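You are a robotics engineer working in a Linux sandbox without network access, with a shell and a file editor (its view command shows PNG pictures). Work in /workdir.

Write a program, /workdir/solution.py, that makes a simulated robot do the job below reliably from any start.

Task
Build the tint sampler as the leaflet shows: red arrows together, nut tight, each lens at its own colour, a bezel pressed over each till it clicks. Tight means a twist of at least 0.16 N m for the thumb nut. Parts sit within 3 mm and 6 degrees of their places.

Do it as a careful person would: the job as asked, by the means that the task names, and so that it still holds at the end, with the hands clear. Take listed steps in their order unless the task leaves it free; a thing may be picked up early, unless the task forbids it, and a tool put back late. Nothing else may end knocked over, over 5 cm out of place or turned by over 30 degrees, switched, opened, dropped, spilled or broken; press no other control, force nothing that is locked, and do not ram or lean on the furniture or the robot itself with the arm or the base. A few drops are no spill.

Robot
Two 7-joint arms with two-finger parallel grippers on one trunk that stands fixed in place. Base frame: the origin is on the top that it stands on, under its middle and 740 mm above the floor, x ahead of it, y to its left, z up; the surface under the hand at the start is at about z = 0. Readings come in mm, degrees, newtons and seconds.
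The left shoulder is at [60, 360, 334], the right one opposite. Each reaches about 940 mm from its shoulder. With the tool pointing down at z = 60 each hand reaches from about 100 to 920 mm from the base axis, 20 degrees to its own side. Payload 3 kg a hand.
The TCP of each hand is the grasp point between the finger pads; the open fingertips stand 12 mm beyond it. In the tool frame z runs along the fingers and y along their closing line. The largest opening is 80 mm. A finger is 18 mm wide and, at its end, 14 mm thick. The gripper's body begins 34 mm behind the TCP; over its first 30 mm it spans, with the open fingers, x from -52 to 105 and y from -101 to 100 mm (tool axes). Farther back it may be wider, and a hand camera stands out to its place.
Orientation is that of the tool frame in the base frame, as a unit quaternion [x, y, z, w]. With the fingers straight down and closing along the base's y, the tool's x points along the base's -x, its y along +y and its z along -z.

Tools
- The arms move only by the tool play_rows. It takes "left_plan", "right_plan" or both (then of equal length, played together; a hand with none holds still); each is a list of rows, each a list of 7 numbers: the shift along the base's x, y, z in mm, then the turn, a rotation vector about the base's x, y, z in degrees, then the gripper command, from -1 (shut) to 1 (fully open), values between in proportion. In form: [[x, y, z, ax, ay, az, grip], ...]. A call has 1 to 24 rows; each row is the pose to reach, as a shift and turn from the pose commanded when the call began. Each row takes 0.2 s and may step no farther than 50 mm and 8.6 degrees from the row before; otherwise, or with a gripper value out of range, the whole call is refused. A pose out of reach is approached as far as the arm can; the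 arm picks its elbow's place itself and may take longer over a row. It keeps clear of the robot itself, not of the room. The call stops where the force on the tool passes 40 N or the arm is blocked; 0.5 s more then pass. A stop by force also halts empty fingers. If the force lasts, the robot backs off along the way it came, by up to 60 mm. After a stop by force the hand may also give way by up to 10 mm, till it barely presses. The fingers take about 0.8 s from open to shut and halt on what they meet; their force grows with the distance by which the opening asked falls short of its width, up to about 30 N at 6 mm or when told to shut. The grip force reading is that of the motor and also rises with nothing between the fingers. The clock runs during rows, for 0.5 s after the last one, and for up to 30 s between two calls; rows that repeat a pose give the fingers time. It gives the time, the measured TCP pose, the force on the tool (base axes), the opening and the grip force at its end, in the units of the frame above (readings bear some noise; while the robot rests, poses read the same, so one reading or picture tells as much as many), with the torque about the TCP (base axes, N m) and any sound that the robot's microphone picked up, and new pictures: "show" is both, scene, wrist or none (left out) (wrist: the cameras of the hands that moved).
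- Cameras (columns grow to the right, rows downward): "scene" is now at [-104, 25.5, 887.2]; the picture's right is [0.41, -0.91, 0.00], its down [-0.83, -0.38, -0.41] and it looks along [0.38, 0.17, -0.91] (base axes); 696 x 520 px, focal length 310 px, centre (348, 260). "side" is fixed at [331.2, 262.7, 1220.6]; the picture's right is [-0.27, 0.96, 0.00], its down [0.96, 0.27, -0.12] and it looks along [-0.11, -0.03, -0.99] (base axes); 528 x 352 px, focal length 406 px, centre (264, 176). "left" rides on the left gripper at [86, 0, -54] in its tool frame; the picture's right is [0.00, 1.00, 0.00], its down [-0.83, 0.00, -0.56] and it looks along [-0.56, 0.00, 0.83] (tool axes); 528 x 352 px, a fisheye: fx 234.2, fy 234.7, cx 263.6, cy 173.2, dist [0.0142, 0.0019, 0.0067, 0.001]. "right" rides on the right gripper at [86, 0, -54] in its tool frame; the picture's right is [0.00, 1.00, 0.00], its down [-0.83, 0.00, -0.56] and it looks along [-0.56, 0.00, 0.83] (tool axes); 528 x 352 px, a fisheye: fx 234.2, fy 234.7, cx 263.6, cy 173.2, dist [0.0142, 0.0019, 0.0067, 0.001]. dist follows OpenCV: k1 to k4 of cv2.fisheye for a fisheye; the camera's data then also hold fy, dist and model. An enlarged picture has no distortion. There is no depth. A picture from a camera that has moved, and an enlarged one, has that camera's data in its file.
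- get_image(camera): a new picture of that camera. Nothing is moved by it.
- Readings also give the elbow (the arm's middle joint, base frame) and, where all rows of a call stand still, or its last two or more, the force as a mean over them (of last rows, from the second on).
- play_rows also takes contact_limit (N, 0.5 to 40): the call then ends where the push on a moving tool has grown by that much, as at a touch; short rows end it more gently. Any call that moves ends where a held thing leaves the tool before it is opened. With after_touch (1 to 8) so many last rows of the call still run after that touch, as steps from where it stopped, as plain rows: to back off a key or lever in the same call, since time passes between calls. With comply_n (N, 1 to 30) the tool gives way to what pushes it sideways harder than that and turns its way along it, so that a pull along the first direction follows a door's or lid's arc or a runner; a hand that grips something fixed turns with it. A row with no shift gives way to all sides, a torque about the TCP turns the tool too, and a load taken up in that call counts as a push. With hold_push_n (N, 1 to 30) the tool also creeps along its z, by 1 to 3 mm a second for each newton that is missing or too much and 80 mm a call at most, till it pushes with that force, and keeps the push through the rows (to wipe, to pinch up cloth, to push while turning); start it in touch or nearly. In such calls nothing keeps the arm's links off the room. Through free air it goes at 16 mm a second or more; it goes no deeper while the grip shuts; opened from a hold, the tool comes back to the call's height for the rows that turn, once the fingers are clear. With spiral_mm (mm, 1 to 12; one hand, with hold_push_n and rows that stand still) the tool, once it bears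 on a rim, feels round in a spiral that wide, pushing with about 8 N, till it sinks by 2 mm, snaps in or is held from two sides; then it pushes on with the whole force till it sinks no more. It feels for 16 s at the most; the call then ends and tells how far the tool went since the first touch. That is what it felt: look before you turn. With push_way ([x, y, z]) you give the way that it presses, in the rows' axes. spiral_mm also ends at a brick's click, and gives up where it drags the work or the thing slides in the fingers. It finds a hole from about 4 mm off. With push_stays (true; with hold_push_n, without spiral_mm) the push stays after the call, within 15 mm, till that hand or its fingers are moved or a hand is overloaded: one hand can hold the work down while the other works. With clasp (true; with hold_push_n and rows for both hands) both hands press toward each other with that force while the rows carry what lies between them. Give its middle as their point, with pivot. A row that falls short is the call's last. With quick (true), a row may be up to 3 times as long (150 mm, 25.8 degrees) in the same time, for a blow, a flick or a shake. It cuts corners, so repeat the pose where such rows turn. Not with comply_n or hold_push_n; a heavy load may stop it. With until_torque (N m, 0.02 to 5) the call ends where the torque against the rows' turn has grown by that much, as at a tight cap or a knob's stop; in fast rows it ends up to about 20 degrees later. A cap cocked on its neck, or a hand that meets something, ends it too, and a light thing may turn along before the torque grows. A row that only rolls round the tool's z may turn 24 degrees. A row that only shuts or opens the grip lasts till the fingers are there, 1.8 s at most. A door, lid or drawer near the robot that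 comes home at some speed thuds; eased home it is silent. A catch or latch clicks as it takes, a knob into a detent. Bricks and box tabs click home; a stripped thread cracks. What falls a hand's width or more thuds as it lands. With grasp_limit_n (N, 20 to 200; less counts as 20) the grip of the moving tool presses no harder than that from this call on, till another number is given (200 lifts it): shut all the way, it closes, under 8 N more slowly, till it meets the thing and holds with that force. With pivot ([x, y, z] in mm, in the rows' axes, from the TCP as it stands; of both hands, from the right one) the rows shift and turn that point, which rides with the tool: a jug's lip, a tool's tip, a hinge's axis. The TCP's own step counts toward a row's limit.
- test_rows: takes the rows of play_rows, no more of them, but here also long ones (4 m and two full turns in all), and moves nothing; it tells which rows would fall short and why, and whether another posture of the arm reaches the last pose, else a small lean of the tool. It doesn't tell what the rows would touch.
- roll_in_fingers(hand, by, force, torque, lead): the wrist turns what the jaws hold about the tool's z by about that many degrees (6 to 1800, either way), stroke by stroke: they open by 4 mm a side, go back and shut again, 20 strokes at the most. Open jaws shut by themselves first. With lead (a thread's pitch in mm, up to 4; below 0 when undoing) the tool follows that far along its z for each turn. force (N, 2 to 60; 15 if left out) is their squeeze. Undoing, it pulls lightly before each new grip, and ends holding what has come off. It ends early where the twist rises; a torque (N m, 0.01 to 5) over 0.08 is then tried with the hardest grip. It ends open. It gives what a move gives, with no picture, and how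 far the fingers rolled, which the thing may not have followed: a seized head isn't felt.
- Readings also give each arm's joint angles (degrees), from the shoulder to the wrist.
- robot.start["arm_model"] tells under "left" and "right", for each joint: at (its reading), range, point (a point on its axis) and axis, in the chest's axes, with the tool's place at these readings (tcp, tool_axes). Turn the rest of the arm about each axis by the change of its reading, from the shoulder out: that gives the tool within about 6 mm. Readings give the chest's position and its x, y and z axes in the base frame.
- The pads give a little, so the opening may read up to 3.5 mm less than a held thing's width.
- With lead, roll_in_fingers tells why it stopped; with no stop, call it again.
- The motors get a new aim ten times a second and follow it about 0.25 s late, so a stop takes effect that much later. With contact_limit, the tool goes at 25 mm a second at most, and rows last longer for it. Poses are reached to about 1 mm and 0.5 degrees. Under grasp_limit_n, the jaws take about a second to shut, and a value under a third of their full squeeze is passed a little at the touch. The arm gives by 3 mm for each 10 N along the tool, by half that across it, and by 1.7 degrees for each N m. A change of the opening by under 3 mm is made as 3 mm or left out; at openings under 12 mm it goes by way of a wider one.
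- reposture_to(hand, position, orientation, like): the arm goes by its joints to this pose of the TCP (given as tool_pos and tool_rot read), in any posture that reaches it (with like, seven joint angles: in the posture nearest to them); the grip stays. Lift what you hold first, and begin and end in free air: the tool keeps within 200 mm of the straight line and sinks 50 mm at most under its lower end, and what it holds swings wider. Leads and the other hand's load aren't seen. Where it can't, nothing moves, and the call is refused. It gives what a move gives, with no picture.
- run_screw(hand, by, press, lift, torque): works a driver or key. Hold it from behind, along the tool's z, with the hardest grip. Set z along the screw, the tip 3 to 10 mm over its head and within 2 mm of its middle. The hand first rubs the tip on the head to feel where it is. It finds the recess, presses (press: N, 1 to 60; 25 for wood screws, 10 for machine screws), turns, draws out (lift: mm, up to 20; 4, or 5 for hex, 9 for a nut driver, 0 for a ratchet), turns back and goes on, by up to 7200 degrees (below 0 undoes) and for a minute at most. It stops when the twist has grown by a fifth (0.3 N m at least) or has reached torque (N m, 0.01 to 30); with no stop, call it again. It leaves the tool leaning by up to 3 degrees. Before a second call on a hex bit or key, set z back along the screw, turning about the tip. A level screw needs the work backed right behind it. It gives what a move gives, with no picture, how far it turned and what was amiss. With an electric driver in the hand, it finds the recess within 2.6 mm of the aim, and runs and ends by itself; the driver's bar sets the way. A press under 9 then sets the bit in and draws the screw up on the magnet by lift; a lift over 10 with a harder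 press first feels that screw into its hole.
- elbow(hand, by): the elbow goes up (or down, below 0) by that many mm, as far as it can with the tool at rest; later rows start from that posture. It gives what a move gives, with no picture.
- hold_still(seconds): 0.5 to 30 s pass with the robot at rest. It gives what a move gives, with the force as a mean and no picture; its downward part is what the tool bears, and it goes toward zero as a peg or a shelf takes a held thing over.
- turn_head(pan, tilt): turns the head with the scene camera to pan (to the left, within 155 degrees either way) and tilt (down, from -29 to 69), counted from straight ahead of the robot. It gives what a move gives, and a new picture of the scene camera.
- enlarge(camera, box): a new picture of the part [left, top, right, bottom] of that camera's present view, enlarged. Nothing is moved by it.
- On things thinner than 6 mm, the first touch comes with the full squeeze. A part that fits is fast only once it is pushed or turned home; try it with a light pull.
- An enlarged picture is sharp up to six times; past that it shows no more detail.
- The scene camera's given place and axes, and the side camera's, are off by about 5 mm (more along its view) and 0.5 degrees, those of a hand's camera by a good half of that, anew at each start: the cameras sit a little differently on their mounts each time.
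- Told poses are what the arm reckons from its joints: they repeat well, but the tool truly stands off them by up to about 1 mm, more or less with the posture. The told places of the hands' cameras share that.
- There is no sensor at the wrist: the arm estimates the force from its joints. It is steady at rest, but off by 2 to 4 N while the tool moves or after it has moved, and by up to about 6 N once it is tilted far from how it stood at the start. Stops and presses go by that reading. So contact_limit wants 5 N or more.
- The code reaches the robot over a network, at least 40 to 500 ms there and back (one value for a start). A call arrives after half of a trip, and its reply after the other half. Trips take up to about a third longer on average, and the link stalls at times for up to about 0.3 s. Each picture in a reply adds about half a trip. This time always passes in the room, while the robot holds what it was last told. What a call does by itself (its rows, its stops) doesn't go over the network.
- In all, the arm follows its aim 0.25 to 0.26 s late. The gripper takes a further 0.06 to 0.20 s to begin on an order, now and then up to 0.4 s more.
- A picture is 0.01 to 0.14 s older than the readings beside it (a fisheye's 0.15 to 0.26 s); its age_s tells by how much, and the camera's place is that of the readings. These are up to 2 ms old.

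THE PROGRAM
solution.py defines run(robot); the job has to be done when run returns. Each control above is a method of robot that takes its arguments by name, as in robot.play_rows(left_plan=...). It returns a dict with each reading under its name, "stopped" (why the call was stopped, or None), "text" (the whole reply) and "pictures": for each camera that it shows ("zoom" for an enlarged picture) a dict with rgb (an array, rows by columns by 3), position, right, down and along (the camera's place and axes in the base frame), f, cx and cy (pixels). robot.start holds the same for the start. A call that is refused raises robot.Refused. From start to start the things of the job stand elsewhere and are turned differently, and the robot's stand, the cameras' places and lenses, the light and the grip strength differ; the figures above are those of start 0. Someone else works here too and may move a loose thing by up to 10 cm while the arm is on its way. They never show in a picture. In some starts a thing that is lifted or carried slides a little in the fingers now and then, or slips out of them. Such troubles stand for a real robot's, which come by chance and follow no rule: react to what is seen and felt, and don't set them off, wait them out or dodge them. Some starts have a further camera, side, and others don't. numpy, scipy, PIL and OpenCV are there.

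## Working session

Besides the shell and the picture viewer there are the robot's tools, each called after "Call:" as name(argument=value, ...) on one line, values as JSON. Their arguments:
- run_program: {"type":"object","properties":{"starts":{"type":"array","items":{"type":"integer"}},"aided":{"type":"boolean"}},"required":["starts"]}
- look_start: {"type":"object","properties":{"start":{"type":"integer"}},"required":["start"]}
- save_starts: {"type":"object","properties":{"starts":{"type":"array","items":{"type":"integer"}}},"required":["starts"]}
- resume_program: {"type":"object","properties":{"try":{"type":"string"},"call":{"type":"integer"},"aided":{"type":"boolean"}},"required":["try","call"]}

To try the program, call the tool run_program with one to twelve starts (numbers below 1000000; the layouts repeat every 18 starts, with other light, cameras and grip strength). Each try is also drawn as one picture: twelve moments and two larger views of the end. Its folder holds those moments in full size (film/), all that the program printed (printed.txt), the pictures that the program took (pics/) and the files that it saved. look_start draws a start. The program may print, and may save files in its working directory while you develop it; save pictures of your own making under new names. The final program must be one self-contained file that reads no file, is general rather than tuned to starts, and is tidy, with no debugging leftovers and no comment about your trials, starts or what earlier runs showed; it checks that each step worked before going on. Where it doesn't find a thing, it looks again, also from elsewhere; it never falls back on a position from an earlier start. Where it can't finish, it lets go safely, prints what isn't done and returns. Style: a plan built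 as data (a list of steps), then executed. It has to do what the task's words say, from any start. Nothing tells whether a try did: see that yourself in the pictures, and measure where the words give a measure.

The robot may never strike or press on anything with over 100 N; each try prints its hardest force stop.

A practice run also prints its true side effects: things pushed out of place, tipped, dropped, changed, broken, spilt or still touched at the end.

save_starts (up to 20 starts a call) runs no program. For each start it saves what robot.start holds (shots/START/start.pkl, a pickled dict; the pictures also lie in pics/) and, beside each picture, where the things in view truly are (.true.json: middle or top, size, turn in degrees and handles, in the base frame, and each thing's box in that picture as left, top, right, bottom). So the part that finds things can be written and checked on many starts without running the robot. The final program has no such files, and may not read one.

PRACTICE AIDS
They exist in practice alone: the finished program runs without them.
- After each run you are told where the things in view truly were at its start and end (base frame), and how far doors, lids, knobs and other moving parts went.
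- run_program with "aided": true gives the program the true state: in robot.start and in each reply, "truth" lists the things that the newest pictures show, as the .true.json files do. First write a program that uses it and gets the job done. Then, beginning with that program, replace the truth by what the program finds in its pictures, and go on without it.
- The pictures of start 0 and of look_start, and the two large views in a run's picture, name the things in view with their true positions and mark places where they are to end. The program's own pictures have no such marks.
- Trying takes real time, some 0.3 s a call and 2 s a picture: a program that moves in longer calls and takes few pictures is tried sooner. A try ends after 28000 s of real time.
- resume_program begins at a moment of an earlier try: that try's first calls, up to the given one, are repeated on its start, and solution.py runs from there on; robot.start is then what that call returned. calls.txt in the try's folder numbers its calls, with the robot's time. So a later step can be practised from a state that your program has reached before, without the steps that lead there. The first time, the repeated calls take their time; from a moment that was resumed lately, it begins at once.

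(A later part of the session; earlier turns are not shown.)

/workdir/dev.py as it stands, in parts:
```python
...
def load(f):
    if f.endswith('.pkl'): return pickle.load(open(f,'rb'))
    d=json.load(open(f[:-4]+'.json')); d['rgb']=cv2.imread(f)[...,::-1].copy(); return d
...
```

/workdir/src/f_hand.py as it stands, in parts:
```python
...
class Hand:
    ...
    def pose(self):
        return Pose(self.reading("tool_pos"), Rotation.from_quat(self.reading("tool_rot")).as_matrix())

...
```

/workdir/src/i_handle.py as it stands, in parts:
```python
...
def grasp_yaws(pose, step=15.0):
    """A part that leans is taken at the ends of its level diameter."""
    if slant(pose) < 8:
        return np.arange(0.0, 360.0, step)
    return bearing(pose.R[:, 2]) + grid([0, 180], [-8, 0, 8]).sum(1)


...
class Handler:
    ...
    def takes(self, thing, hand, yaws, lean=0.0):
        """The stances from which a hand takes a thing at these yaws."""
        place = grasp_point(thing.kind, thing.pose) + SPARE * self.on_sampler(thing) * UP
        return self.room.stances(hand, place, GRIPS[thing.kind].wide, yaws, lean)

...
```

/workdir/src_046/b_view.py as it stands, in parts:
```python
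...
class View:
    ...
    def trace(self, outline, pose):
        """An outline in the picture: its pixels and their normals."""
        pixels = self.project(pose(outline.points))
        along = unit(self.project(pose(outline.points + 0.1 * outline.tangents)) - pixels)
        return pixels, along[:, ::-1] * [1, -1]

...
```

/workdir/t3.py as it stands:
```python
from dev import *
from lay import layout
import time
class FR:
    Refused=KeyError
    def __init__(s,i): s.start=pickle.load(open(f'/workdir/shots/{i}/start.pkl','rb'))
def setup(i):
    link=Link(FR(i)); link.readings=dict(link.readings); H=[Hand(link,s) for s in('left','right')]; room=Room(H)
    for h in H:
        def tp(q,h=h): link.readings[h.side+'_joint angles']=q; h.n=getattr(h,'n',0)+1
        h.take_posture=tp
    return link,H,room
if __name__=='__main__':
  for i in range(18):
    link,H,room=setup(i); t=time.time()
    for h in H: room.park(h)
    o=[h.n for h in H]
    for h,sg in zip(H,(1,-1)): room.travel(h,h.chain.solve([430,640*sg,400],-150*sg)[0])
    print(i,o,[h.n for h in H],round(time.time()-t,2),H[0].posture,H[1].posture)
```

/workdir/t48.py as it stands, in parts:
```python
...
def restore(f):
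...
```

Call:
run_program(starts=[2,3,4,5,7,9,18,19,30,33])

```text
start 2: the program ran to its end; ended at 2012 s after 587 calls; force stops 0; side effects: none; picture: runs/049_start2/film.png
truly, at the start (base frame, mm): sampler foot middle [340.0, 180.0, 29.0], turned -90.0 degrees; lens wheel middle [403.0, 507.0, 12.0], turned 179.0 degrees; tinted lens disc middle [300.0, -85.0, 23.0], turned -90.0 degrees; tinted lens disc middle [227.0, -151.0, 23.0], turned -88.0 degrees; tinted lens disc middle [301.0, -226.0, 23.0], turned -88.0 degrees; tinted lens disc middle [238.0, -11.0, 23.0], turned -113.0 degrees; tinted lens disc middle [227.0, -228.0, 23.0], turned -94.0 degrees; tinted lens disc middle [296.0, -158.0, 23.0], turned -81.0 degrees; tinted lens disc middle [230.0, -85.0, 23.0], turned -99.0 degrees; tinted lens disc middle [300.0, -15.0, 23.0], turned -90.0 degrees; thumb nut middle [455.0, 336.0, 8.0], turned -85.0 degrees; bezel ring middle [399.0, 6.0, 5.0], turned -5.0 degrees; bezel ring middle [129.0, 68.0, 5.0], turned -114.0 degrees; bezel ring middle [401.0, -324.0, 5.0], turned 94.0 degrees; bezel ring middle [399.0, -107.0, 5.0], turned 165.0 degrees; bezel ring middle [490.0, -15.0, 5.0], turned 155.0 degrees
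truly, at the end (base frame, mm): sampler foot middle [340.0, 180.0, 29.0], turned -90.0 degrees; lens wheel middle [379.0, 296.0, 34.0], turned -109.0 degrees; tinted lens disc middle [300.0, -85.0, 23.0], turned -90.0 degrees; tinted lens disc middle [227.0, -151.0, 23.0], turned -88.0 degrees; tinted lens disc middle [301.0, -226.0, 23.0], turned -88.0 degrees; tinted lens disc middle [238.0, -11.0, 23.0], turned -113.0 degrees; tinted lens disc middle [227.0, -228.0, 23.0], turned -94.0 degrees; tinted lens disc middle [296.0, -158.0, 23.0], turned -81.0 degrees; tinted lens disc middle [230.0, -85.0, 23.0], turned -99.0 degrees; tinted lens disc middle [300.0, -15.0, 23.0], turned -90.0 degrees; thumb nut middle [453.0, 337.0, 8.0], turned -97.0 degrees; bezel ring middle [399.0, 6.0, 5.0], turned -5.0 degrees; bezel ring middle [129.0, 68.0, 5.0], turned -114.0 degrees; bezel ring middle [401.0, -324.0, 5.0], turned 94.0 degrees; bezel ring middle [399.0, -107.0, 5.0], turned 165.0 degrees; bezel ring middle [490.0, -15.0, 5.0], turned 155.0 degrees
put the wheel on the foot, arrows together: the wheel is not where it was
put the wheel on the foot, arrows together: dropped on purpose
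put the wheel on the foot, arrows together: the right hand has no room there
put the wheel on the foot, arrows together: the right hand has no room there
put the wheel on the foot, arrows together: the right hand has no room there
put the wheel on the foot, arrows together: the right hand has no room there
put the wheel on the foot, arrows together: the right hand has no room there
nut: the nut is not where it was
nut: the nut is not where it was
nut: the nut is not where it was
nut: the nut is not where it was
nut: the nut is not where it was
nut: the nut is not where it was
nut: the nut is not where it was
Not done: put the wheel on the foot, arrows together; nut

start 3: the program ran to its end; ended at 537 s after 240 calls; force stops 5, the hardest at 90 N; side effects: none; picture: runs/049_start3/film.png
truly, at the start (base frame, mm): sampler foot middle [340.0, 180.0, 29.0], turned -90.0 degrees; lens wheel middle [262.0, 570.0, 12.0], turned 131.0 degrees; tinted lens disc middle [293.0, -88.0, 23.0], turned -94.0 degrees; tinted lens disc middle [230.0, -155.0, 23.0], turned -90.0 degrees; tinted lens disc middle [300.0, -225.0, 23.0], turned -90.0 degrees; tinted lens disc middle [236.0, -16.0, 23.0], turned -87.0 degrees; tinted lens disc middle [230.0, -225.0, 23.0], turned -90.0 degrees; tinted lens disc middle [308.0, -148.0, 23.0], turned -90.0 degrees; tinted lens disc middle [230.0, -85.0, 23.0], turned -90.0 degrees; tinted lens disc middle [294.0, -23.0, 23.0], turned -93.0 degrees; thumb nut middle [499.0, 397.0, 8.0], turned -46.0 degrees; bezel ring middle [385.0, -328.0, 5.0], turned 53.0 degrees; bezel ring middle [99.0, 175.0, 5.0], turned 147.0 degrees; bezel ring middle [490.0, -354.0, 5.0], turned -98.0 degrees; bezel ring middle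 [116.0, -160.0, 5.0], turned -95.0 degrees; bezel ring middle [416.0, -11.0, 5.0], turned 13.0 degrees
truly, at the end (base frame, mm): sampler foot middle [340.0, 180.0, 29.0], turned -90.0 degrees; lens wheel middle [391.0, 277.0, 41.0], turned -67.0 degrees; tinted lens disc middle [293.0, -88.0, 23.0], turned -94.0 degrees; tinted lens disc middle [230.0, -155.0, 23.0], turned -90.0 degrees; tinted lens disc middle [300.0, -225.0, 23.0], turned -90.0 degrees; tinted lens disc middle [236.0, -16.0, 23.0], turned -87.0 degrees; tinted lens disc middle [230.0, -225.0, 23.0], turned -90.0 degrees; tinted lens disc middle [308.0, -148.0, 23.0], turned -90.0 degrees; tinted lens disc middle [230.0, -85.0, 23.0], turned -90.0 degrees; tinted lens disc middle [294.0, -23.0, 23.0], turned -93.0 degrees; thumb nut middle [471.0, 36.0, 8.0], turned -60.0 degrees; bezel ring middle [385.0, -328.0, 5.0], turned 53.0 degrees; bezel ring middle [99.0, 175.0, 5.0], turned 147.0 degrees; bezel ring middle [490.0, -354.0, 5.0], turned -98.0 degrees; bezel ring middle [116.0, -160.0, 5.0], turned -95.0 degrees; bezel ring middle [416.0, -11.0, 5.0], turned 13.0 degrees
put the wheel on the foot, arrows together: dropped on purpose
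put the wheel on the foot, arrows together: the right hand has no room there
put the wheel on the foot, arrows together: the right hand has no room there
put the wheel on the foot, arrows together: the right hand has no room there
put the wheel on the foot, arrows together: the right hand has no room there
put the wheel on the foot, arrows together: the right hand has no room there
put the wheel on the foot, arrows together: the right hand has no room there
nut: the wheel is not where it was
nut: the left hand fell short of its goal
nut: the left hand stopped: stopped in row 2 (left hand): the force on the tool passed its limit at 56 N (the readings are from after the stop); the commanded pose is now the measured one
nut: the left hand stopped: stopped in row 2 (left hand): the force on the tool passed its limit at 45 N (the readings are from after the stop); the commanded pose is now the measured one
nut: the left hand stopped: stopped in row 2 (left hand): the force on the tool passed its limit at 77 N (the readings are from after the stop); the commanded pose is now the measured one
nut: the left hand stopped: stopped in row 2 (left hand): the force on the tool passed its limit at 41 N (the readings are from after the stop); the commanded pose is now the measured one
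nut: the left hand stopped: stopped in row 2 (left hand): the force on the tool passed its limit at 90 N (the readings are from after the stop); the commanded pose is now the measured one
Not done: put the wheel on the foot, arrows together; nut

start 4: the program ran to its end; ended at 636 s after 213 calls; force stops 0; side effects: none; picture: runs/049_start4/film.png
truly, at the start (base frame, mm): sampler foot middle [340.0, 180.0, 29.0], turned -90.0 degrees; lens wheel middle [263.0, 585.0, 12.0], turned -98.0 degrees; tinted lens disc middle [300.0, -85.0, 23.0], turned -90.0 degrees; tinted lens disc middle [227.0, -153.0, 23.0], turned -80.0 degrees; tinted lens disc middle [303.0, -230.0, 23.0], turned -97.0 degrees; tinted lens disc middle [236.0, -10.0, 23.0], turned -85.0 degrees; tinted lens disc middle [230.0, -225.0, 23.0], turned -90.0 degrees; tinted lens disc middle [305.0, -154.0, 23.0], turned -97.0 degrees; tinted lens disc middle [234.0, -91.0, 23.0], turned -92.0 degrees; tinted lens disc middle [296.0, -8.0, 23.0], turned -86.0 degrees; thumb nut middle [333.0, 392.0, 8.0], turned 131.0 degrees; bezel ring middle [355.0, -367.0, 5.0], turned 36.0 degrees; bezel ring middle [112.0, 82.0, 5.0], turned -118.0 degrees; bezel ring middle [658.0, -192.0, 5.0], turned -105.0 degrees; bezel ring middle [381.0, -235.0, 5.0], turned -115.0 degrees; bezel ring middle [394.0, -1.0, 5.0], turned 47.0 degrees
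truly, at the end (base frame, mm): sampler foot middle [340.0, 180.0, 29.0], turned -90.0 degrees; lens wheel middle [400.0, 353.0, 27.0], turned -7.0 degrees; tinted lens disc middle [300.0, -85.0, 23.0], turned -90.0 degrees; tinted lens disc middle [227.0, -153.0, 23.0], turned -80.0 degrees; tinted lens disc middle [303.0, -230.0, 23.0], turned -97.0 degrees; tinted lens disc middle [236.0, -10.0, 23.0], turned -85.0 degrees; tinted lens disc middle [230.0, -225.0, 23.0], turned -90.0 degrees; tinted lens disc middle [305.0, -154.0, 23.0], turned -97.0 degrees; tinted lens disc middle [234.0, -91.0, 23.0], turned -92.0 degrees; tinted lens disc middle [296.0, -8.0, 23.0], turned -86.0 degrees; thumb nut middle [331.0, 391.0, 9.0], turned 138.0 degrees; bezel ring middle [355.0, -367.0, 5.0], turned 36.0 degrees; bezel ring middle [112.0, 82.0, 5.0], turned -118.0 degrees; bezel ring middle [658.0, -192.0, 5.0], turned -105.0 degrees; bezel ring middle [381.0, -235.0, 5.0], turned -115.0 degrees; bezel ring middle [394.0, -1.0, 5.0], turned 47.0 degrees
put the wheel on the foot, arrows together: dropped on purpose
put the wheel on the foot, arrows together: the right hand has no room there
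put the wheel on the foot, arrows together: the right hand has no room there
put the wheel on the foot, arrows together: the right hand has no room there
put the wheel on the foot, arrows together: the right hand has no room there
put the wheel on the foot, arrows together: the right hand has no room there
put the wheel on the foot, arrows together: the right hand has no room there
nut: the fingers met something beside the nut
nut: the nut has to be taken another way
nut: the fingers met something beside the nut
nut: the left hand has no room there
nut: the left hand has no room there
nut: the left hand has no room there
nut: the left hand has no room there
Not done: put the wheel on the foot, arrows together; nut

start 5: the program ran to its end; ended at 349 s after 144 calls; force stops 0; side effects: none; picture: runs/049_start5/film.png
truly, at the start (base frame, mm): sampler foot middle [362.0, 161.0, 29.0], turned -93.0 degrees; lens wheel middle [317.0, 513.0, 12.0], turned -170.0 degrees; tinted lens disc middle [294.0, -83.0, 23.0], turned -96.0 degrees; tinted lens disc middle [231.0, -158.0, 23.0], turned -95.0 degrees; tinted lens disc middle [296.0, -220.0, 23.0], turned -89.0 degrees; tinted lens disc middle [230.0, -15.0, 23.0], turned -90.0 degrees; tinted lens disc middle [225.0, -229.0, 23.0], turned -90.0 degrees; tinted lens disc middle [300.0, -155.0, 23.0], turned -90.0 degrees; tinted lens disc middle [230.0, -85.0, 23.0], turned -90.0 degrees; tinted lens disc middle [296.0, -18.0, 23.0], turned -89.0 degrees; thumb nut middle [415.0, 344.0, 8.0], turned -40.0 degrees; bezel ring middle [123.0, -99.0, 5.0], turned -69.0 degrees; bezel ring middle [116.0, 167.0, 5.0], turned -168.0 degrees; bezel ring middle [370.0, -44.0, 5.0], turned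 -175.0 degrees; bezel ring middle [577.0, -223.0, 5.0], turned -63.0 degrees; bezel ring middle [450.0, -38.0, 5.0], turned 171.0 degrees
truly, at the end (base frame, mm): sampler foot middle [361.0, 161.0, 29.0], turned -93.0 degrees; lens wheel middle [362.0, 162.0, 34.0], turned -92.0 degrees; tinted lens disc middle [294.0, -83.0, 23.0], turned -96.0 degrees; tinted lens disc middle [231.0, -158.0, 23.0], turned -95.0 degrees; tinted lens disc middle [296.0, -220.0, 23.0], turned -89.0 degrees; tinted lens disc middle [230.0, -15.0, 23.0], turned -90.0 degrees; tinted lens disc middle [225.0, -229.0, 23.0], turned -90.0 degrees; tinted lens disc middle [300.0, -155.0, 23.0], turned -90.0 degrees; tinted lens disc middle [230.0, -85.0, 23.0], turned -90.0 degrees; tinted lens disc middle [296.0, -18.0, 23.0], turned -89.0 degrees; thumb nut middle [361.0, 161.0, 60.0], turned -133.0 degrees; bezel ring middle [123.0, -99.0, 5.0], turned -69.0 degrees; bezel ring middle [116.0, 167.0, 5.0], turned -168.0 degrees; bezel ring middle [370.0, -44.0, 5.0], turned -175.0 degrees; bezel ring middle [577.0, -223.0, 5.0], turned -63.0 degrees; bezel ring middle [450.0, -38.0, 5.0], turned 171.0 degrees
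put the wheel on the foot, arrows together: dropped on purpose
The tint sampler is built.

start 7: the program ran to its end; ended at 220 s after 96 calls; force stops 0; side effects: none; picture: runs/049_start7/film.png
truly, at the start (base frame, mm): sampler foot middle [393.0, 170.0, 29.0], turned 90.0 degrees; lens wheel middle [273.0, 562.0, 12.0], turned 17.0 degrees; tinted lens disc middle [295.0, -79.0, 23.0], turned -89.0 degrees; tinted lens disc middle [238.0, -149.0, 23.0], turned -86.0 degrees; tinted lens disc middle [300.0, -225.0, 23.0], turned -90.0 degrees; tinted lens disc middle [234.0, -10.0, 23.0], turned -95.0 degrees; tinted lens disc middle [234.0, -226.0, 23.0], turned -105.0 degrees; tinted lens disc middle [306.0, -152.0, 23.0], turned -92.0 degrees; tinted lens disc middle [223.0, -86.0, 23.0], turned -89.0 degrees; tinted lens disc middle [305.0, -14.0, 23.0], turned -88.0 degrees; thumb nut middle [489.0, 484.0, 8.0], turned 23.0 degrees; bezel ring middle [375.0, 0.0, 5.0], turned -90.0 degrees; bezel ring middle [195.0, 184.0, 5.0], turned 103.0 degrees; bezel ring middle [412.0, -90.0, 5.0], turned 119.0 degrees; bezel ring middle [94.0, -165.0, 5.0], turned 93.0 degrees; bezel ring middle [629.0, -211.0, 5.0], turned -156.0 degrees
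truly, at the end (base frame, mm): sampler foot middle [393.0, 170.0, 29.0], turned 90.0 degrees; lens wheel middle [361.0, 252.0, 34.0], turned 90.0 degrees; tinted lens disc middle [295.0, -79.0, 23.0], turned -89.0 degrees; tinted lens disc middle [238.0, -149.0, 23.0], turned -86.0 degrees; tinted lens disc middle [300.0, -225.0, 23.0], turned -90.0 degrees; tinted lens disc middle [234.0, -10.0, 23.0], turned -95.0 degrees; tinted lens disc middle [234.0, -226.0, 23.0], turned -105.0 degrees; tinted lens disc middle [306.0, -152.0, 23.0], turned -92.0 degrees; tinted lens disc middle [223.0, -86.0, 23.0], turned -89.0 degrees; tinted lens disc middle [305.0, -14.0, 23.0], turned -88.0 degrees; thumb nut middle [360.0, 253.0, 53.0], turned 173.0 degrees; bezel ring middle [375.0, 0.0, 5.0], turned -90.0 degrees; bezel ring middle [195.0, 184.0, 5.0], turned 103.0 degrees; bezel ring middle [412.0, -90.0, 5.0], turned 119.0 degrees; bezel ring middle [94.0, -165.0, 5.0], turned 93.0 degrees; bezel ring middle [629.0, -211.0, 5.0], turned -156.0 degrees
put the wheel on the foot, arrows together: dropped on purpose
put the wheel on the foot, arrows together: the right hand has no room there
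put the wheel on the foot, arrows together: the right hand has no room there
put the wheel on the foot, arrows together: the right hand has no room there
put the wheel on the foot, arrows together: the right hand has no room there
put the wheel on the foot, arrows together: the right hand has no room there
put the wheel on the foot, arrows together: the right hand has no room there
Not done: put the wheel on the foot, arrows together; nut

start 9: the program ran to its end; ended at 426 s after 200 calls; force stops 0; side effects: none; picture: runs/049_start9/film.png
truly, at the start (base frame, mm): sampler foot middle [290.0, -270.0, 29.0], turned -90.0 degrees; lens wheel middle [286.0, 71.0, 12.0], turned 87.0 degrees; tinted lens disc middle [253.0, -534.0, 23.0], turned -92.0 degrees; tinted lens disc middle [186.0, -600.0, 23.0], turned -83.0 degrees; tinted lens disc middle [250.0, -675.0, 23.0], turned -90.0 degrees; tinted lens disc middle [174.0, -458.0, 23.0], turned -91.0 degrees; tinted lens disc middle [180.0, -675.0, 23.0], turned -90.0 degrees; tinted lens disc middle [250.0, -605.0, 23.0], turned -90.0 degrees; tinted lens disc middle [184.0, -541.0, 23.0], turned -87.0 degrees; tinted lens disc middle [245.0, -465.0, 23.0], turned -97.0 degrees; thumb nut middle [482.0, -105.0, 8.0], turned 17.0 degrees; bezel ring middle [-1.0, -491.0, 5.0], turned -45.0 degrees; bezel ring middle [487.0, -507.0, 5.0], turned 173.0 degrees; bezel ring middle [42.0, -707.0, 5.0], turned 94.0 degrees; bezel ring middle [327.0, -476.0, 5.0], turned -61.0 degrees; bezel ring middle [411.0, -476.0, 5.0], turned -93.0 degrees
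truly, at the end (base frame, mm): sampler foot middle [346.0, -312.0, 29.0], turned -90.0 degrees; lens wheel middle [346.0, -312.0, 34.0], turned -90.0 degrees; tinted lens disc middle [253.0, -534.0, 23.0], turned -92.0 degrees; tinted lens disc middle [186.0, -600.0, 23.0], turned -83.0 degrees; tinted lens disc middle [250.0, -675.0, 23.0], turned -90.0 degrees; tinted lens disc middle [174.0, -458.0, 23.0], turned -91.0 degrees; tinted lens disc middle [180.0, -675.0, 23.0], turned -90.0 degrees; tinted lens disc middle [250.0, -605.0, 23.0], turned -90.0 degrees; tinted lens disc middle [184.0, -541.0, 23.0], turned -87.0 degrees; tinted lens disc middle [245.0, -465.0, 23.0], turned -97.0 degrees; thumb nut middle [346.0, -312.0, 60.0], turned 61.0 degrees; bezel ring middle [-1.0, -491.0, 5.0], turned -45.0 degrees; bezel ring middle [487.0, -507.0, 5.0], turned 173.0 degrees; bezel ring middle [42.0, -707.0, 5.0], turned 94.0 degrees; bezel ring middle [327.0, -476.0, 5.0], turned -61.0 degrees; bezel ring middle [411.0, -476.0, 5.0], turned -93.0 degrees
put the wheel on the foot, arrows together: dropped on purpose
The tint sampler is built.

start 18: the program ran to its end; ended at 1961 s after 562 calls; force stops 0; side effects: none; picture: runs/049_start18/film.png
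truly, at the start (base frame, mm): sampler foot middle [290.0, 230.0, 29.0], turned -90.0 degrees; lens wheel middle [211.0, 591.0, 12.0], turned 141.0 degrees; tinted lens disc middle [246.0, -30.0, 23.0], turned -88.0 degrees; tinted lens disc middle [180.0, -105.0, 23.0], turned -90.0 degrees; tinted lens disc middle [253.0, -179.0, 23.0], turned -91.0 degrees; tinted lens disc middle [174.0, 32.0, 23.0], turned -85.0 degrees; tinted lens disc middle [180.0, -182.0, 23.0], turned -93.0 degrees; tinted lens disc middle [253.0, -105.0, 23.0], turned -90.0 degrees; tinted lens disc middle [185.0, -39.0, 23.0], turned -85.0 degrees; tinted lens disc middle [247.0, 43.0, 23.0], turned -94.0 degrees; thumb nut middle [442.0, 387.0, 8.0], turned 170.0 degrees; bezel ring middle [74.0, 219.0, 5.0], turned 114.0 degrees; bezel ring middle [424.0, -31.0, 5.0], turned -93.0 degrees; bezel ring middle [103.0, 67.0, 5.0], turned 49.0 degrees; bezel ring middle [399.0, -243.0, 5.0], turned 168.0 degrees; bezel ring middle [417.0, -120.0, 5.0], turned 24.0 degrees
truly, at the end (base frame, mm): sampler foot middle [347.0, 248.0, 29.0], turned -90.0 degrees; lens wheel middle [345.0, 351.0, 42.0], turned -120.0 degrees; tinted lens disc middle [246.0, -30.0, 23.0], turned -88.0 degrees; tinted lens disc middle [180.0, -105.0, 23.0], turned -90.0 degrees; tinted lens disc middle [253.0, -179.0, 23.0], turned -91.0 degrees; tinted lens disc middle [174.0, 32.0, 23.0], turned -85.0 degrees; tinted lens disc middle [180.0, -182.0, 23.0], turned -93.0 degrees; tinted lens disc middle [253.0, -105.0, 23.0], turned -90.0 degrees; tinted lens disc middle [185.0, -39.0, 23.0], turned -85.0 degrees; tinted lens disc middle [247.0, 43.0, 23.0], turned -94.0 degrees; thumb nut middle [442.0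, 387.0, 8.0], turned 170.0 degrees; bezel ring middle [74.0, 219.0, 5.0], turned 114.0 degrees; bezel ring middle [424.0, -31.0, 5.0], turned -93.0 degrees; bezel ring middle [103.0, 67.0, 5.0], turned 49.0 degrees; bezel ring middle [399.0, -243.0, 5.0], turned 168.0 degrees; bezel ring middle [417.0, -120.0, 5.0], turned 24.0 degrees
put the wheel on the foot, arrows together: the foot is not where it was
put the wheel on the foot, arrows together: dropped on purpose
put the wheel on the foot, arrows together: the right hand has no room there
put the wheel on the foot, arrows together: the right hand has no room there
put the wheel on the foot, arrows together: the right hand has no room there
put the wheel on the foot, arrows together: the right hand has no room there
put the wheel on the foot, arrows together: the right hand has no room there
nut: the nut is not where it was
nut: the nut is not where it was
nut: the nut is not where it was
nut: the nut is not where it was
nut: the nut is not where it was
nut: the nut is not where it was
nut: the nut is not where it was
Not done: put the wheel on the foot, arrows together; nut

start 19: the program ran to its end; ended at 1005 s after 276 calls; force stops 0; side effects: none; picture: runs/049_start19/film.png
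truly, at the start (base frame, mm): sampler foot middle [383.0, 177.0, 29.0], turned -90.0 degrees; lens wheel middle [375.0, 586.0, 12.0], turned 61.0 degrees; tinted lens disc middle [300.0, -85.0, 23.0], turned -90.0 degrees; tinted lens disc middle [230.0, -155.0, 23.0], turned -90.0 degrees; tinted lens disc middle [300.0, -225.0, 23.0], turned -90.0 degrees; tinted lens disc middle [230.0, -15.0, 23.0], turned -90.0 degrees; tinted lens disc middle [228.0, -230.0, 23.0], turned -81.0 degrees; tinted lens disc middle [300.0, -155.0, 23.0], turned -90.0 degrees; tinted lens disc middle [237.0, -90.0, 23.0], turned -95.0 degrees; tinted lens disc middle [300.0, -15.0, 23.0], turned -90.0 degrees; thumb nut middle [423.0, 365.0, 8.0], turned -12.0 degrees; bezel ring middle [449.0, 6.0, 5.0], turned -89.0 degrees; bezel ring middle [168.0, 59.0, 5.0], turned -162.0 degrees; bezel ring middle [634.0, -235.0, 5.0], turned -143.0 degrees; bezel ring middle [93.0, -97.0, 5.0], turned -17.0 degrees; bezel ring middle [482.0, -117.0, 5.0], turned 136.0 degrees
truly, at the end (base frame, mm): sampler foot middle [383.0, 177.0, 29.0], turned -90.0 degrees; lens wheel middle [435.0, 292.0, 34.0], turned -63.0 degrees; tinted lens disc middle [300.0, -85.0, 23.0], turned -90.0 degrees; tinted lens disc middle [230.0, -155.0, 23.0], turned -90.0 degrees; tinted lens disc middle [300.0, -225.0, 23.0], turned -90.0 degrees; tinted lens disc middle [230.0, -15.0, 23.0], turned -90.0 degrees; tinted lens disc middle [228.0, -230.0, 23.0], turned -81.0 degrees; tinted lens disc middle [300.0, -155.0, 23.0], turned -90.0 degrees; tinted lens disc middle [237.0, -90.0, 23.0], turned -95.0 degrees; tinted lens disc middle [300.0, -15.0, 23.0], turned -90.0 degrees; thumb nut middle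 [434.0, 376.0, 8.0], turned 6.0 degrees; bezel ring middle [449.0, 6.0, 5.0], turned -89.0 degrees; bezel ring middle [168.0, 59.0, 5.0], turned -162.0 degrees; bezel ring middle [634.0, -235.0, 5.0], turned -143.0 degrees; bezel ring middle [93.0, -97.0, 5.0], turned -17.0 degrees; bezel ring middle [482.0, -117.0, 5.0], turned 136.0 degrees
put the wheel on the foot, arrows together: dropped on purpose
put the wheel on the foot, arrows together: the right hand has no room there
put the wheel on the foot, arrows together: the right hand has no room there
put the wheel on the foot, arrows together: the right hand has no room there
put the wheel on the foot, arrows together: the right hand has no room there
put the wheel on the foot, arrows together: the right hand has no room there
put the wheel on the foot, arrows together: the right hand has no room there
nut: the nut has to be taken another way
nut: the nut is not where it was
nut: the nut is not where it was
nut: the fingers met something beside the nut
nut: the left hand has no room there
nut: the left hand has no room there
nut: the left hand has no room there
Not done: put the wheel on the foot, arrows together; nut

start 30: the program ran to its end; ended at 1113 s after 402 calls; force stops 1, the hardest at 40 N; side effects: none; picture: runs/049_start30/film.png
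truly, at the start (base frame, mm): sampler foot middle [275.0, 165.0, 29.0], turned 179.0 degrees; lens wheel middle [326.0, 532.0, 12.0], turned -108.0 degrees; tinted lens disc middle [300.0, -85.0, 23.0], turned -90.0 degrees; tinted lens disc middle [230.0, -155.0, 23.0], turned -90.0 degrees; tinted lens disc middle [297.0, -230.0, 23.0], turned -82.0 degrees; tinted lens disc middle [230.0, -18.0, 23.0], turned -87.0 degrees; tinted lens disc middle [230.0, -225.0, 23.0], turned -90.0 degrees; tinted lens disc middle [300.0, -155.0, 23.0], turned -90.0 degrees; tinted lens disc middle [230.0, -85.0, 23.0], turned -90.0 degrees; tinted lens disc middle [303.0, -12.0, 23.0], turned -88.0 degrees; thumb nut middle [472.0, 300.0, 8.0], turned -116.0 degrees; bezel ring middle [467.0, -28.0, 5.0], turned -126.0 degrees; bezel ring middle [565.0, -147.0, 5.0], turned 142.0 degrees; bezel ring middle [463.0, -153.0, 5.0], turned 62.0 degrees; bezel ring middle [247.0, -325.0, 5.0], turned -6.0 degrees; bezel ring middle [457.0, 126.0, 5.0], turned -129.0 degrees
truly, at the end (base frame, mm): sampler foot middle [275.0, 165.0, 29.0], turned 179.0 degrees; lens wheel middle [323.0, 261.0, 41.0], turned -163.0 degrees; tinted lens disc middle [300.0, -85.0, 23.0], turned -90.0 degrees; tinted lens disc middle [230.0, -155.0, 23.0], turned -90.0 degrees; tinted lens disc middle [297.0, -230.0, 23.0], turned -82.0 degrees; tinted lens disc middle [230.0, -18.0, 23.0], turned -87.0 degrees; tinted lens disc middle [230.0, -225.0, 23.0], turned -90.0 degrees; tinted lens disc middle [300.0, -155.0, 23.0], turned -90.0 degrees; tinted lens disc middle [230.0, -85.0, 23.0], turned -90.0 degrees; tinted lens disc middle [303.0, -12.0, 23.0], turned -88.0 degrees; thumb nut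 middle [398.0, 41.0, 8.0], turned -44.0 degrees; bezel ring middle [467.0, -28.0, 5.0], turned -126.0 degrees; bezel ring middle [565.0, -147.0, 5.0], turned 142.0 degrees; bezel ring middle [463.0, -153.0, 5.0], turned 62.0 degrees; bezel ring middle [247.0, -325.0, 5.0], turned -6.0 degrees; bezel ring middle [457.0, 126.0, 5.0], turned -129.0 degrees
put the wheel on the foot, arrows together: dropped on purpose
put the wheel on the foot, arrows together: the right hand has no room there
put the wheel on the foot, arrows together: the right hand has no room there
put the wheel on the foot, arrows together: the right hand has no room there
put the wheel on the foot, arrows together: the right hand has no room there
put the wheel on the foot, arrows together: the right hand has no room there
put the wheel on the foot, arrows together: the right hand has no room there
nut: the wheel is not where it was
nut: the right hand fell short of its goal
nut: the right hand stopped: stopped in row 2 (right hand): the force on the tool passed its limit at 40 N (the readings are from after the stop); the commanded pose is now the measured one
nut: the right hand fell short of its goal
nut: the right hand fell short of its goal
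nut: the right hand fell short of its goal
nut: the right hand fell short of its goal
Not done: put the wheel on the foot, arrows together; nut

start 33: the program ran to its end; ended at 536 s after 231 calls; force stops 4, the hardest at 131 N; side effects: none; picture: runs/049_start33/film.png
truly, at the start (base frame, mm): sampler foot middle [297.0, 261.0, 29.0], turned -93.0 degrees; lens wheel middle [353.0, 638.0, 12.0], turned 158.0 degrees; tinted lens disc middle [304.0, 17.0, 23.0], turned -85.0 degrees; tinted lens disc middle [233.0, -52.0, 23.0], turned -86.0 degrees; tinted lens disc middle [300.0, -125.0, 23.0], turned -90.0 degrees; tinted lens disc middle [230.0, 85.0, 23.0], turned -90.0 degrees; tinted lens disc middle [230.0, -125.0, 23.0], turned -90.0 degrees; tinted lens disc middle [293.0, -60.0, 23.0], turned -84.0 degrees; tinted lens disc middle [237.0, 10.0, 23.0], turned -98.0 degrees; tinted lens disc middle [297.0, 90.0, 23.0], turned -88.0 degrees; thumb nut middle [469.0, 359.0, 8.0], turned 132.0 degrees; bezel ring middle [417.0, 64.0, 5.0], turned -43.0 degrees; bezel ring middle [454.0, -207.0, 5.0], turned -151.0 degrees; bezel ring middle [314.0, -244.0, 5.0], turned -1.0 degrees; bezel ring middle [476.0, -45.0, 5.0], turned -166.0 degrees; bezel ring middle [592.0, -79.0, 5.0], turned -136.0 degrees
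truly, at the end (base frame, mm): sampler foot middle [297.0, 261.0, 29.0], turned -93.0 degrees; lens wheel middle [320.0, 369.0, 41.0], turned -57.0 degrees; tinted lens disc middle [304.0, 17.0, 23.0], turned -85.0 degrees; tinted lens disc middle [233.0, -52.0, 23.0], turned -86.0 degrees; tinted lens disc middle [300.0, -125.0, 23.0], turned -90.0 degrees; tinted lens disc middle [230.0, 85.0, 23.0], turned -90.0 degrees; tinted lens disc middle [230.0, -125.0, 23.0], turned -90.0 degrees; tinted lens disc middle [293.0, -60.0, 23.0], turned -84.0 degrees; tinted lens disc middle [237.0, 10.0, 23.0], turned -98.0 degrees; tinted lens disc middle [297.0, 90.0, 23.0], turned -88.0 degrees; thumb nut middle [120.0, 159.0, 8.0], turned 89.0 degrees; bezel ring middle [417.0, 64.0, 5.0], turned -43.0 degrees; bezel ring middle [454.0, -207.0, 5.0], turned -151.0 degrees; bezel ring middle [314.0, -244.0, 5.0], turned -1.0 degrees; bezel ring middle [476.0, -45.0, 5.0], turned -166.0 degrees; bezel ring middle [592.0, -79.0, 5.0], turned -136.0 degrees
put the wheel on the foot, arrows together: dropped on purpose
put the wheel on the foot, arrows together: the right hand has no room there
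put the wheel on the foot, arrows together: the right hand has no room there
put the wheel on the foot, arrows together: the right hand has no room there
put the wheel on the foot, arrows together: the right hand has no room there
put the wheel on the foot, arrows together: the right hand has no room there
put the wheel on the foot, arrows together: the right hand has no room there
nut: the left hand has no room there
nut: the left hand has no room there
nut: the left hand has no room there
nut: the left hand stopped: stopped in row 2 (left hand): the force on the tool passed its limit at 47 N (the readings are from after the stop); the commanded pose is now the measured one
nut: the left hand stopped: stopped in row 2 (left hand): the force on the tool passed its limit at 131 N (the readings are from after the stop); the commanded pose is now the measured one
nut: the left hand stopped: stopped in row 2 (left hand): the force on the tool passed its limit at 86 N (the readings are from after the stop); the commanded pose is now the measured one
nut: the left hand stopped: stopped in row 2 (left hand): the force on the tool passed its limit at 48 N (the readings are from after the stop); the commanded pose is now the measured one
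Not done: put the wheel on the foot, arrows together; nut
```

```bash
cd /workdir; grep "STEP\|DROP\|sight\|SETBACK\|travel\|!" runs/049_start33/trace.txt | cut -c1-190 | awk '/DROP/{f=1} f' | head -44
```

```text
  80.3   DROP wheel [319. 365. 109.] from sampler 105
  85.6    SETBACK dropped on purpose call 49
 145.2   travel left merit 1.0 [430. 640. 400.] yaw -150 [ -35.  -17.   -2.  127.   -1.   70. -187.]
 176.3   travel left merit 23.0 [315. 361.  90.] yaw -195 [  49.   16.  -60.  154. -142.  -22.  -60.]
 176.3   sight wheel [318.12 365.97  29.98] yaw 123.1 tilt 15.2 was [315.3  360.61   0.  ] [0.68, 0.68, 0.68] v011_wheel
 206.1   travel right merit 28.0 [318. 371.  90.] yaw 89 [ 69.  60.   2.  61.  -2.  60. -18.]
 207.3   sight wheel [317.82 366.43  30.69] yaw -148.8 tilt 15.4 was [318.12 365.97  29.98] [0.77, 0.78, 0.77] v012_wheel
 227.6    SETBACK the right hand has no room there call 86
 227.6    SETBACK the right hand has no room there call 86
 227.6    SETBACK the right hand has no room there call 86
 227.6    SETBACK the right hand has no room there call 86
 227.6    SETBACK the right hand has no room there call 86
 227.6    SETBACK the right hand has no room there call 86
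 232.3    ! call 87 play_rows stopped in row 19 (right hand): the force on the tool changed by as much as was asked; the commanded pose now lies on the row's line, as far along as the tool g
 234.7 == STEP nut call 89
 234.7    SETBACK the left hand has no room there call 89
 234.7    SETBACK the left hand has no room there call 89
 234.7    SETBACK the left hand has no room there call 89
 295.9   travel left merit 1.0 [430. 640. 400.] yaw -150 [ -35.  -17.   -2.  127.   -0.   70. -187.]
 327.0   travel left merit 27.2 [468. 360.  90.] yaw -0 [ 82.  34. -72. 149.  63.  36. -44.]
 328.4   sight nut [470.09 358.56  -0.25] yaw -0.0 tilt 0.0 was [467.56 360.56   0.  ] [0.88, 0.88, 0.78, 0.89, 0.88, 0.87, 0.84, 0.86, 0.87, 0.67, 0.67, 0.65, 0.39, 0.36, 0.45] v016_nut
 349.4   travel left merit 13.8 [315. 361.  90.] yaw -30 [  52.   16.  -63.  154. -140.  -23.  102.]
 352.8    ! call 125 play_rows stopped in row 2 (left hand): the force on the tool passed its limit at 47 N (the readings are from after the stop); the commanded pose is now the measured one
 352.8    SETBACK the left hand stopped: stopped in row 2 (left hand): the force on the tool passed its limit at 47 N (the readings are from after the stop); the commanded pose is now the me
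 364.8   travel left merit 27.6 [ 440. -120.   90.] yaw -15 [  5.  46.  50. 110. -48.  48.  67.]
 376.4   travel left merit 29.9 [ 441. -119.   90.] yaw -90 [ 50.  31.   2. 114.  -2.  35. -38.]
 377.5   sight nut [ 440.33 -120.22   -0.42] yaw -0.0 tilt 0.0 was [ 440.62 -119.37    0.  ] [0.88, 0.88, 0.76, 0.89, 0.88, 0.86, 0.85, 0.83, 0.88, 0.65, 0.63, 0.67, 0.46, 0.46, 0.47] v017_n
 397.3   travel left merit 11.9 [314. 361.  90.] yaw -45 [  51.   16.  -62.  154. -140.  -23.   87.]
 398.5    ! call 147 play_rows stopped in row 2 (left hand): the force on the tool passed its limit at 131 N (the readings are from after the stop); the commanded pose is now the measured on
 398.5    SETBACK the left hand stopped: stopped in row 2 (left hand): the force on the tool passed its limit at 131 N (the readings are from after the stop); the commanded pose is now the m
 404.4   travel left merit 18.3 [120. 160.  90.] yaw -120 [ 135.   10.  -74.  162. -145.  -18.   88.]
 425.9   travel left merit 18.4 [120. 160.  90.] yaw 75 [ 10.  11.  76. 162. 144. -18.  15.]
 427.2   sight nut [119.83 160.94  -0.15] yaw -0.0 tilt 0.0 was [119.5  159.78   0.  ] [0.88, 0.89, 0.78, 0.88, 0.88, 0.85, 0.86, 0.87, 0.88, 0.66, 0.66, 0.63, 0.49, 0.5, 0.33] v018_nut
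 454.6   travel left merit 10.2 [315. 360.  90.] yaw -45 [  51.   16.  -62.  154. -140.  -22.   87.]
 455.8    ! call 172 play_rows stopped in row 2 (left hand): the force on the tool passed its limit at 86 N (the readings are from after the stop); the commanded pose is now the measured one
 455.8    SETBACK the left hand stopped: stopped in row 2 (left hand): the force on the tool passed its limit at 86 N (the readings are from after the stop); the commanded pose is now the me
 467.1   travel left merit 28.7 [ 440. -120.   89.] yaw -90 [ 50.  31.   2. 113.  -2.  36. -37.]
 478.1   travel left merit 29.2 [ 440. -120.   90.] yaw -90 [  6.  45.  49. 110. -47.  47.  -9.]
 479.2   sight nut [ 440.22 -120.29   -0.18] yaw -0.0 tilt 0.0 was [ 440.3  -120.01    0.  ] [0.89, 0.9, 0.81, 0.89, 0.89, 0.89, 0.86, 0.85, 0.82, 0.66, 0.66, 0.65, 0.47, 0.47, 0.34] v019_nu
 499.9   travel left merit 11.3 [315. 361.  90.] yaw -30 [  53.   17.  -65.  155. -138.  -23.  100.]
 503.4    ! call 196 play_rows stopped in row 2 (left hand): the force on the tool passed its limit at 48 N (the readings are from after the stop); the commanded pose is now the measured one
 503.4    SETBACK the left hand stopped: stopped in row 2 (left hand): the force on the tool passed its limit at 48 N (the readings are from after the stop); the commanded pose is now the me
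 503.4 == STEP take the hands clear call 196
 518.6   travel left merit 18.7 [120. 160.  90.] yaw 75 [  9.  11.  76. 162. 144. -18.  15.]
```

```bash
cd /workdir; ls runs/049_start{2,3,4,7,18,19,30,33}/s[0-9]*.pkl | awk -F/ '{a[$2]=a[$2]" "$3} END{for(k in a)print k,a[k]}' | cut -c1-140; cat > t61.py <<'EOF'
from t48 import *
import re
for s in (2,3,4,7,18,19,30,33):
    n=re.search(r'no room there call (\d+)',open(f'runs/049_start{s}/trace.txt').read()).group(1)
    job=restore(f'runs/049_start{s}/s{int(n):03d}.pkl'); w=job.stock.wheel; H=job.handler
    print(s,n,'wheel',w.pose.p,'tilt %.1f'%w.pose.tilt,'loads',[h.load and h.load.name for h in job.hands],[(h.side,h.pose.p.round(),h.parked) for h in job.hands])
    yaws=grasp_yaws(w.pose)
    print('   ',[[round(float(t.merit),1) for t in H.takes(w,h,yaws)][:8] for h in job.hands])
EOF
python t61.py
```

```text
049_start7  s045.pkl s071.pkl
049_start18  s032.pkl s070.pkl s146.pkl s156.pkl s225.pkl s293.pkl s360.pkl s427.pkl s493.pkl s560.pkl
049_start19  s037.pkl s115.pkl s125.pkl s127.pkl s199.pkl s272.pkl s274.pkl
049_start30  s046.pkl s110.pkl s146.pkl s233.pkl s249.pkl s332.pkl s351.pkl s369.pkl s387.pkl
049_start2  s032.pkl s063.pkl s142.pkl s152.pkl s225.pkl s297.pkl s369.pkl s441.pkl s513.pkl s585.pkl
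049_start3  s045.pkl s071.pkl s089.pkl s126.pkl s142.pkl s178.pkl s194.pkl s211.pkl s229.pkl
049_start4  s045.pkl s122.pkl s134.pkl s138.pkl s142.pkl s210.pkl
049_start33  s049.pkl s086.pkl s089.pkl s125.pkl s147.pkl s172.pkl s196.pkl
2 142 wheel [378.68 295.61  22.09] tilt 0.1 loads [None, 'wheel'] [('left', array([ 55., 967., 333.]), np.True_), ('right', array([379., 295.,  90.]), np.False_)]
    [[20.8, 21.6, 21.6, 21.6, 21.5, 21.1, 21.3, 18.0], [30.6, 31.6, 31.7, 31.9, 32.0, 31.5, 31.7, 31.6]]
3 71 wheel [389.43 274.72  28.98] tilt 14.8 loads [None, 'wheel'] [('left', array([ 54., 967., 333.]), np.True_), ('right', array([392., 279.,  90.]), np.False_)]
    [[27.1, 27.0, 26.9, 27.2, 27.2, 27.2], [30.2, 30.3, 30.4, 31.9, 31.9, 27.8]]
4 122 wheel [397.06 347.15  16.76] tilt 8.1 loads [None, 'wheel'] [('left', array([ 54., 967., 333.]), np.True_), ('right', array([399., 350.,  90.]), np.False_)]
    [[24.8, 24.8, 24.7, 24.8, 24.9, 24.8], [28.4, 28.5, 28.5, 30.0, 30.1, 29.9]]
7 71 wheel [361.23 252.84  22.96] tilt 0.0 loads [None, 'wheel'] [('left', array([ 55., 967., 333.]), np.True_), ('right', array([361., 253.,  90.]), np.False_)]
    [[17.5, 17.3, 17.3, 17.5, 19.7, 19.6, 18.8, 15.7], [28.9, 28.9, 29.0, 29.3, 31.9, 32.0, 31.1, 29.5]]
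18 146 wheel [344.38 349.09  31.38] tilt 15.4 loads [None, 'wheel'] [('left', array([ 55., 967., 333.]), np.True_), ('right', array([344., 355.,  90.]), np.False_)]
    [[20.3, 20.3, 20.3, 20.1, 20.1, 20.1], [31.9, 32.0, 31.9, 23.1, -100.0, -100.0]]
19 115 wheel [434.83 291.17  22.34] tilt 4.0 loads [None, 'wheel'] [('left', array([ 54., 967., 332.]), np.True_), ('right', array([435., 292.,  90.]), np.False_)]
    [[30.4, 30.4, 30.6, 30.6, 30.5, 30.4, 28.4, 28.4], [31.0, 31.2, 31.6, 31.7, 31.9, 32.0, 31.9, 31.7]]
30 110 wheel [322.27 257.3   30.48] tilt 15.5 loads [None, 'wheel'] [('left', array([ 55., 967., 332.]), np.True_), ('right', array([324., 262.,  90.]), np.False_)]
    [[20.4, 20.4, 20.4, 20.2, 20.2, 20.2], [30.2, 30.3, 30.3, 31.9, 32.0, 31.4]]
33 86 wheel [317.82 366.43  30.69] tilt 15.4 loads [None, 'wheel'] [('left', array([ 54., 967., 332.]), np.True_), ('right', array([319., 372.,  90.]), np.False_)]
    [[22.7, 22.7, 22.7, 22.5, 22.5, 22.5], [29.9, 29.9, 30.0, 27.6, 23.7, 19.9]]
```

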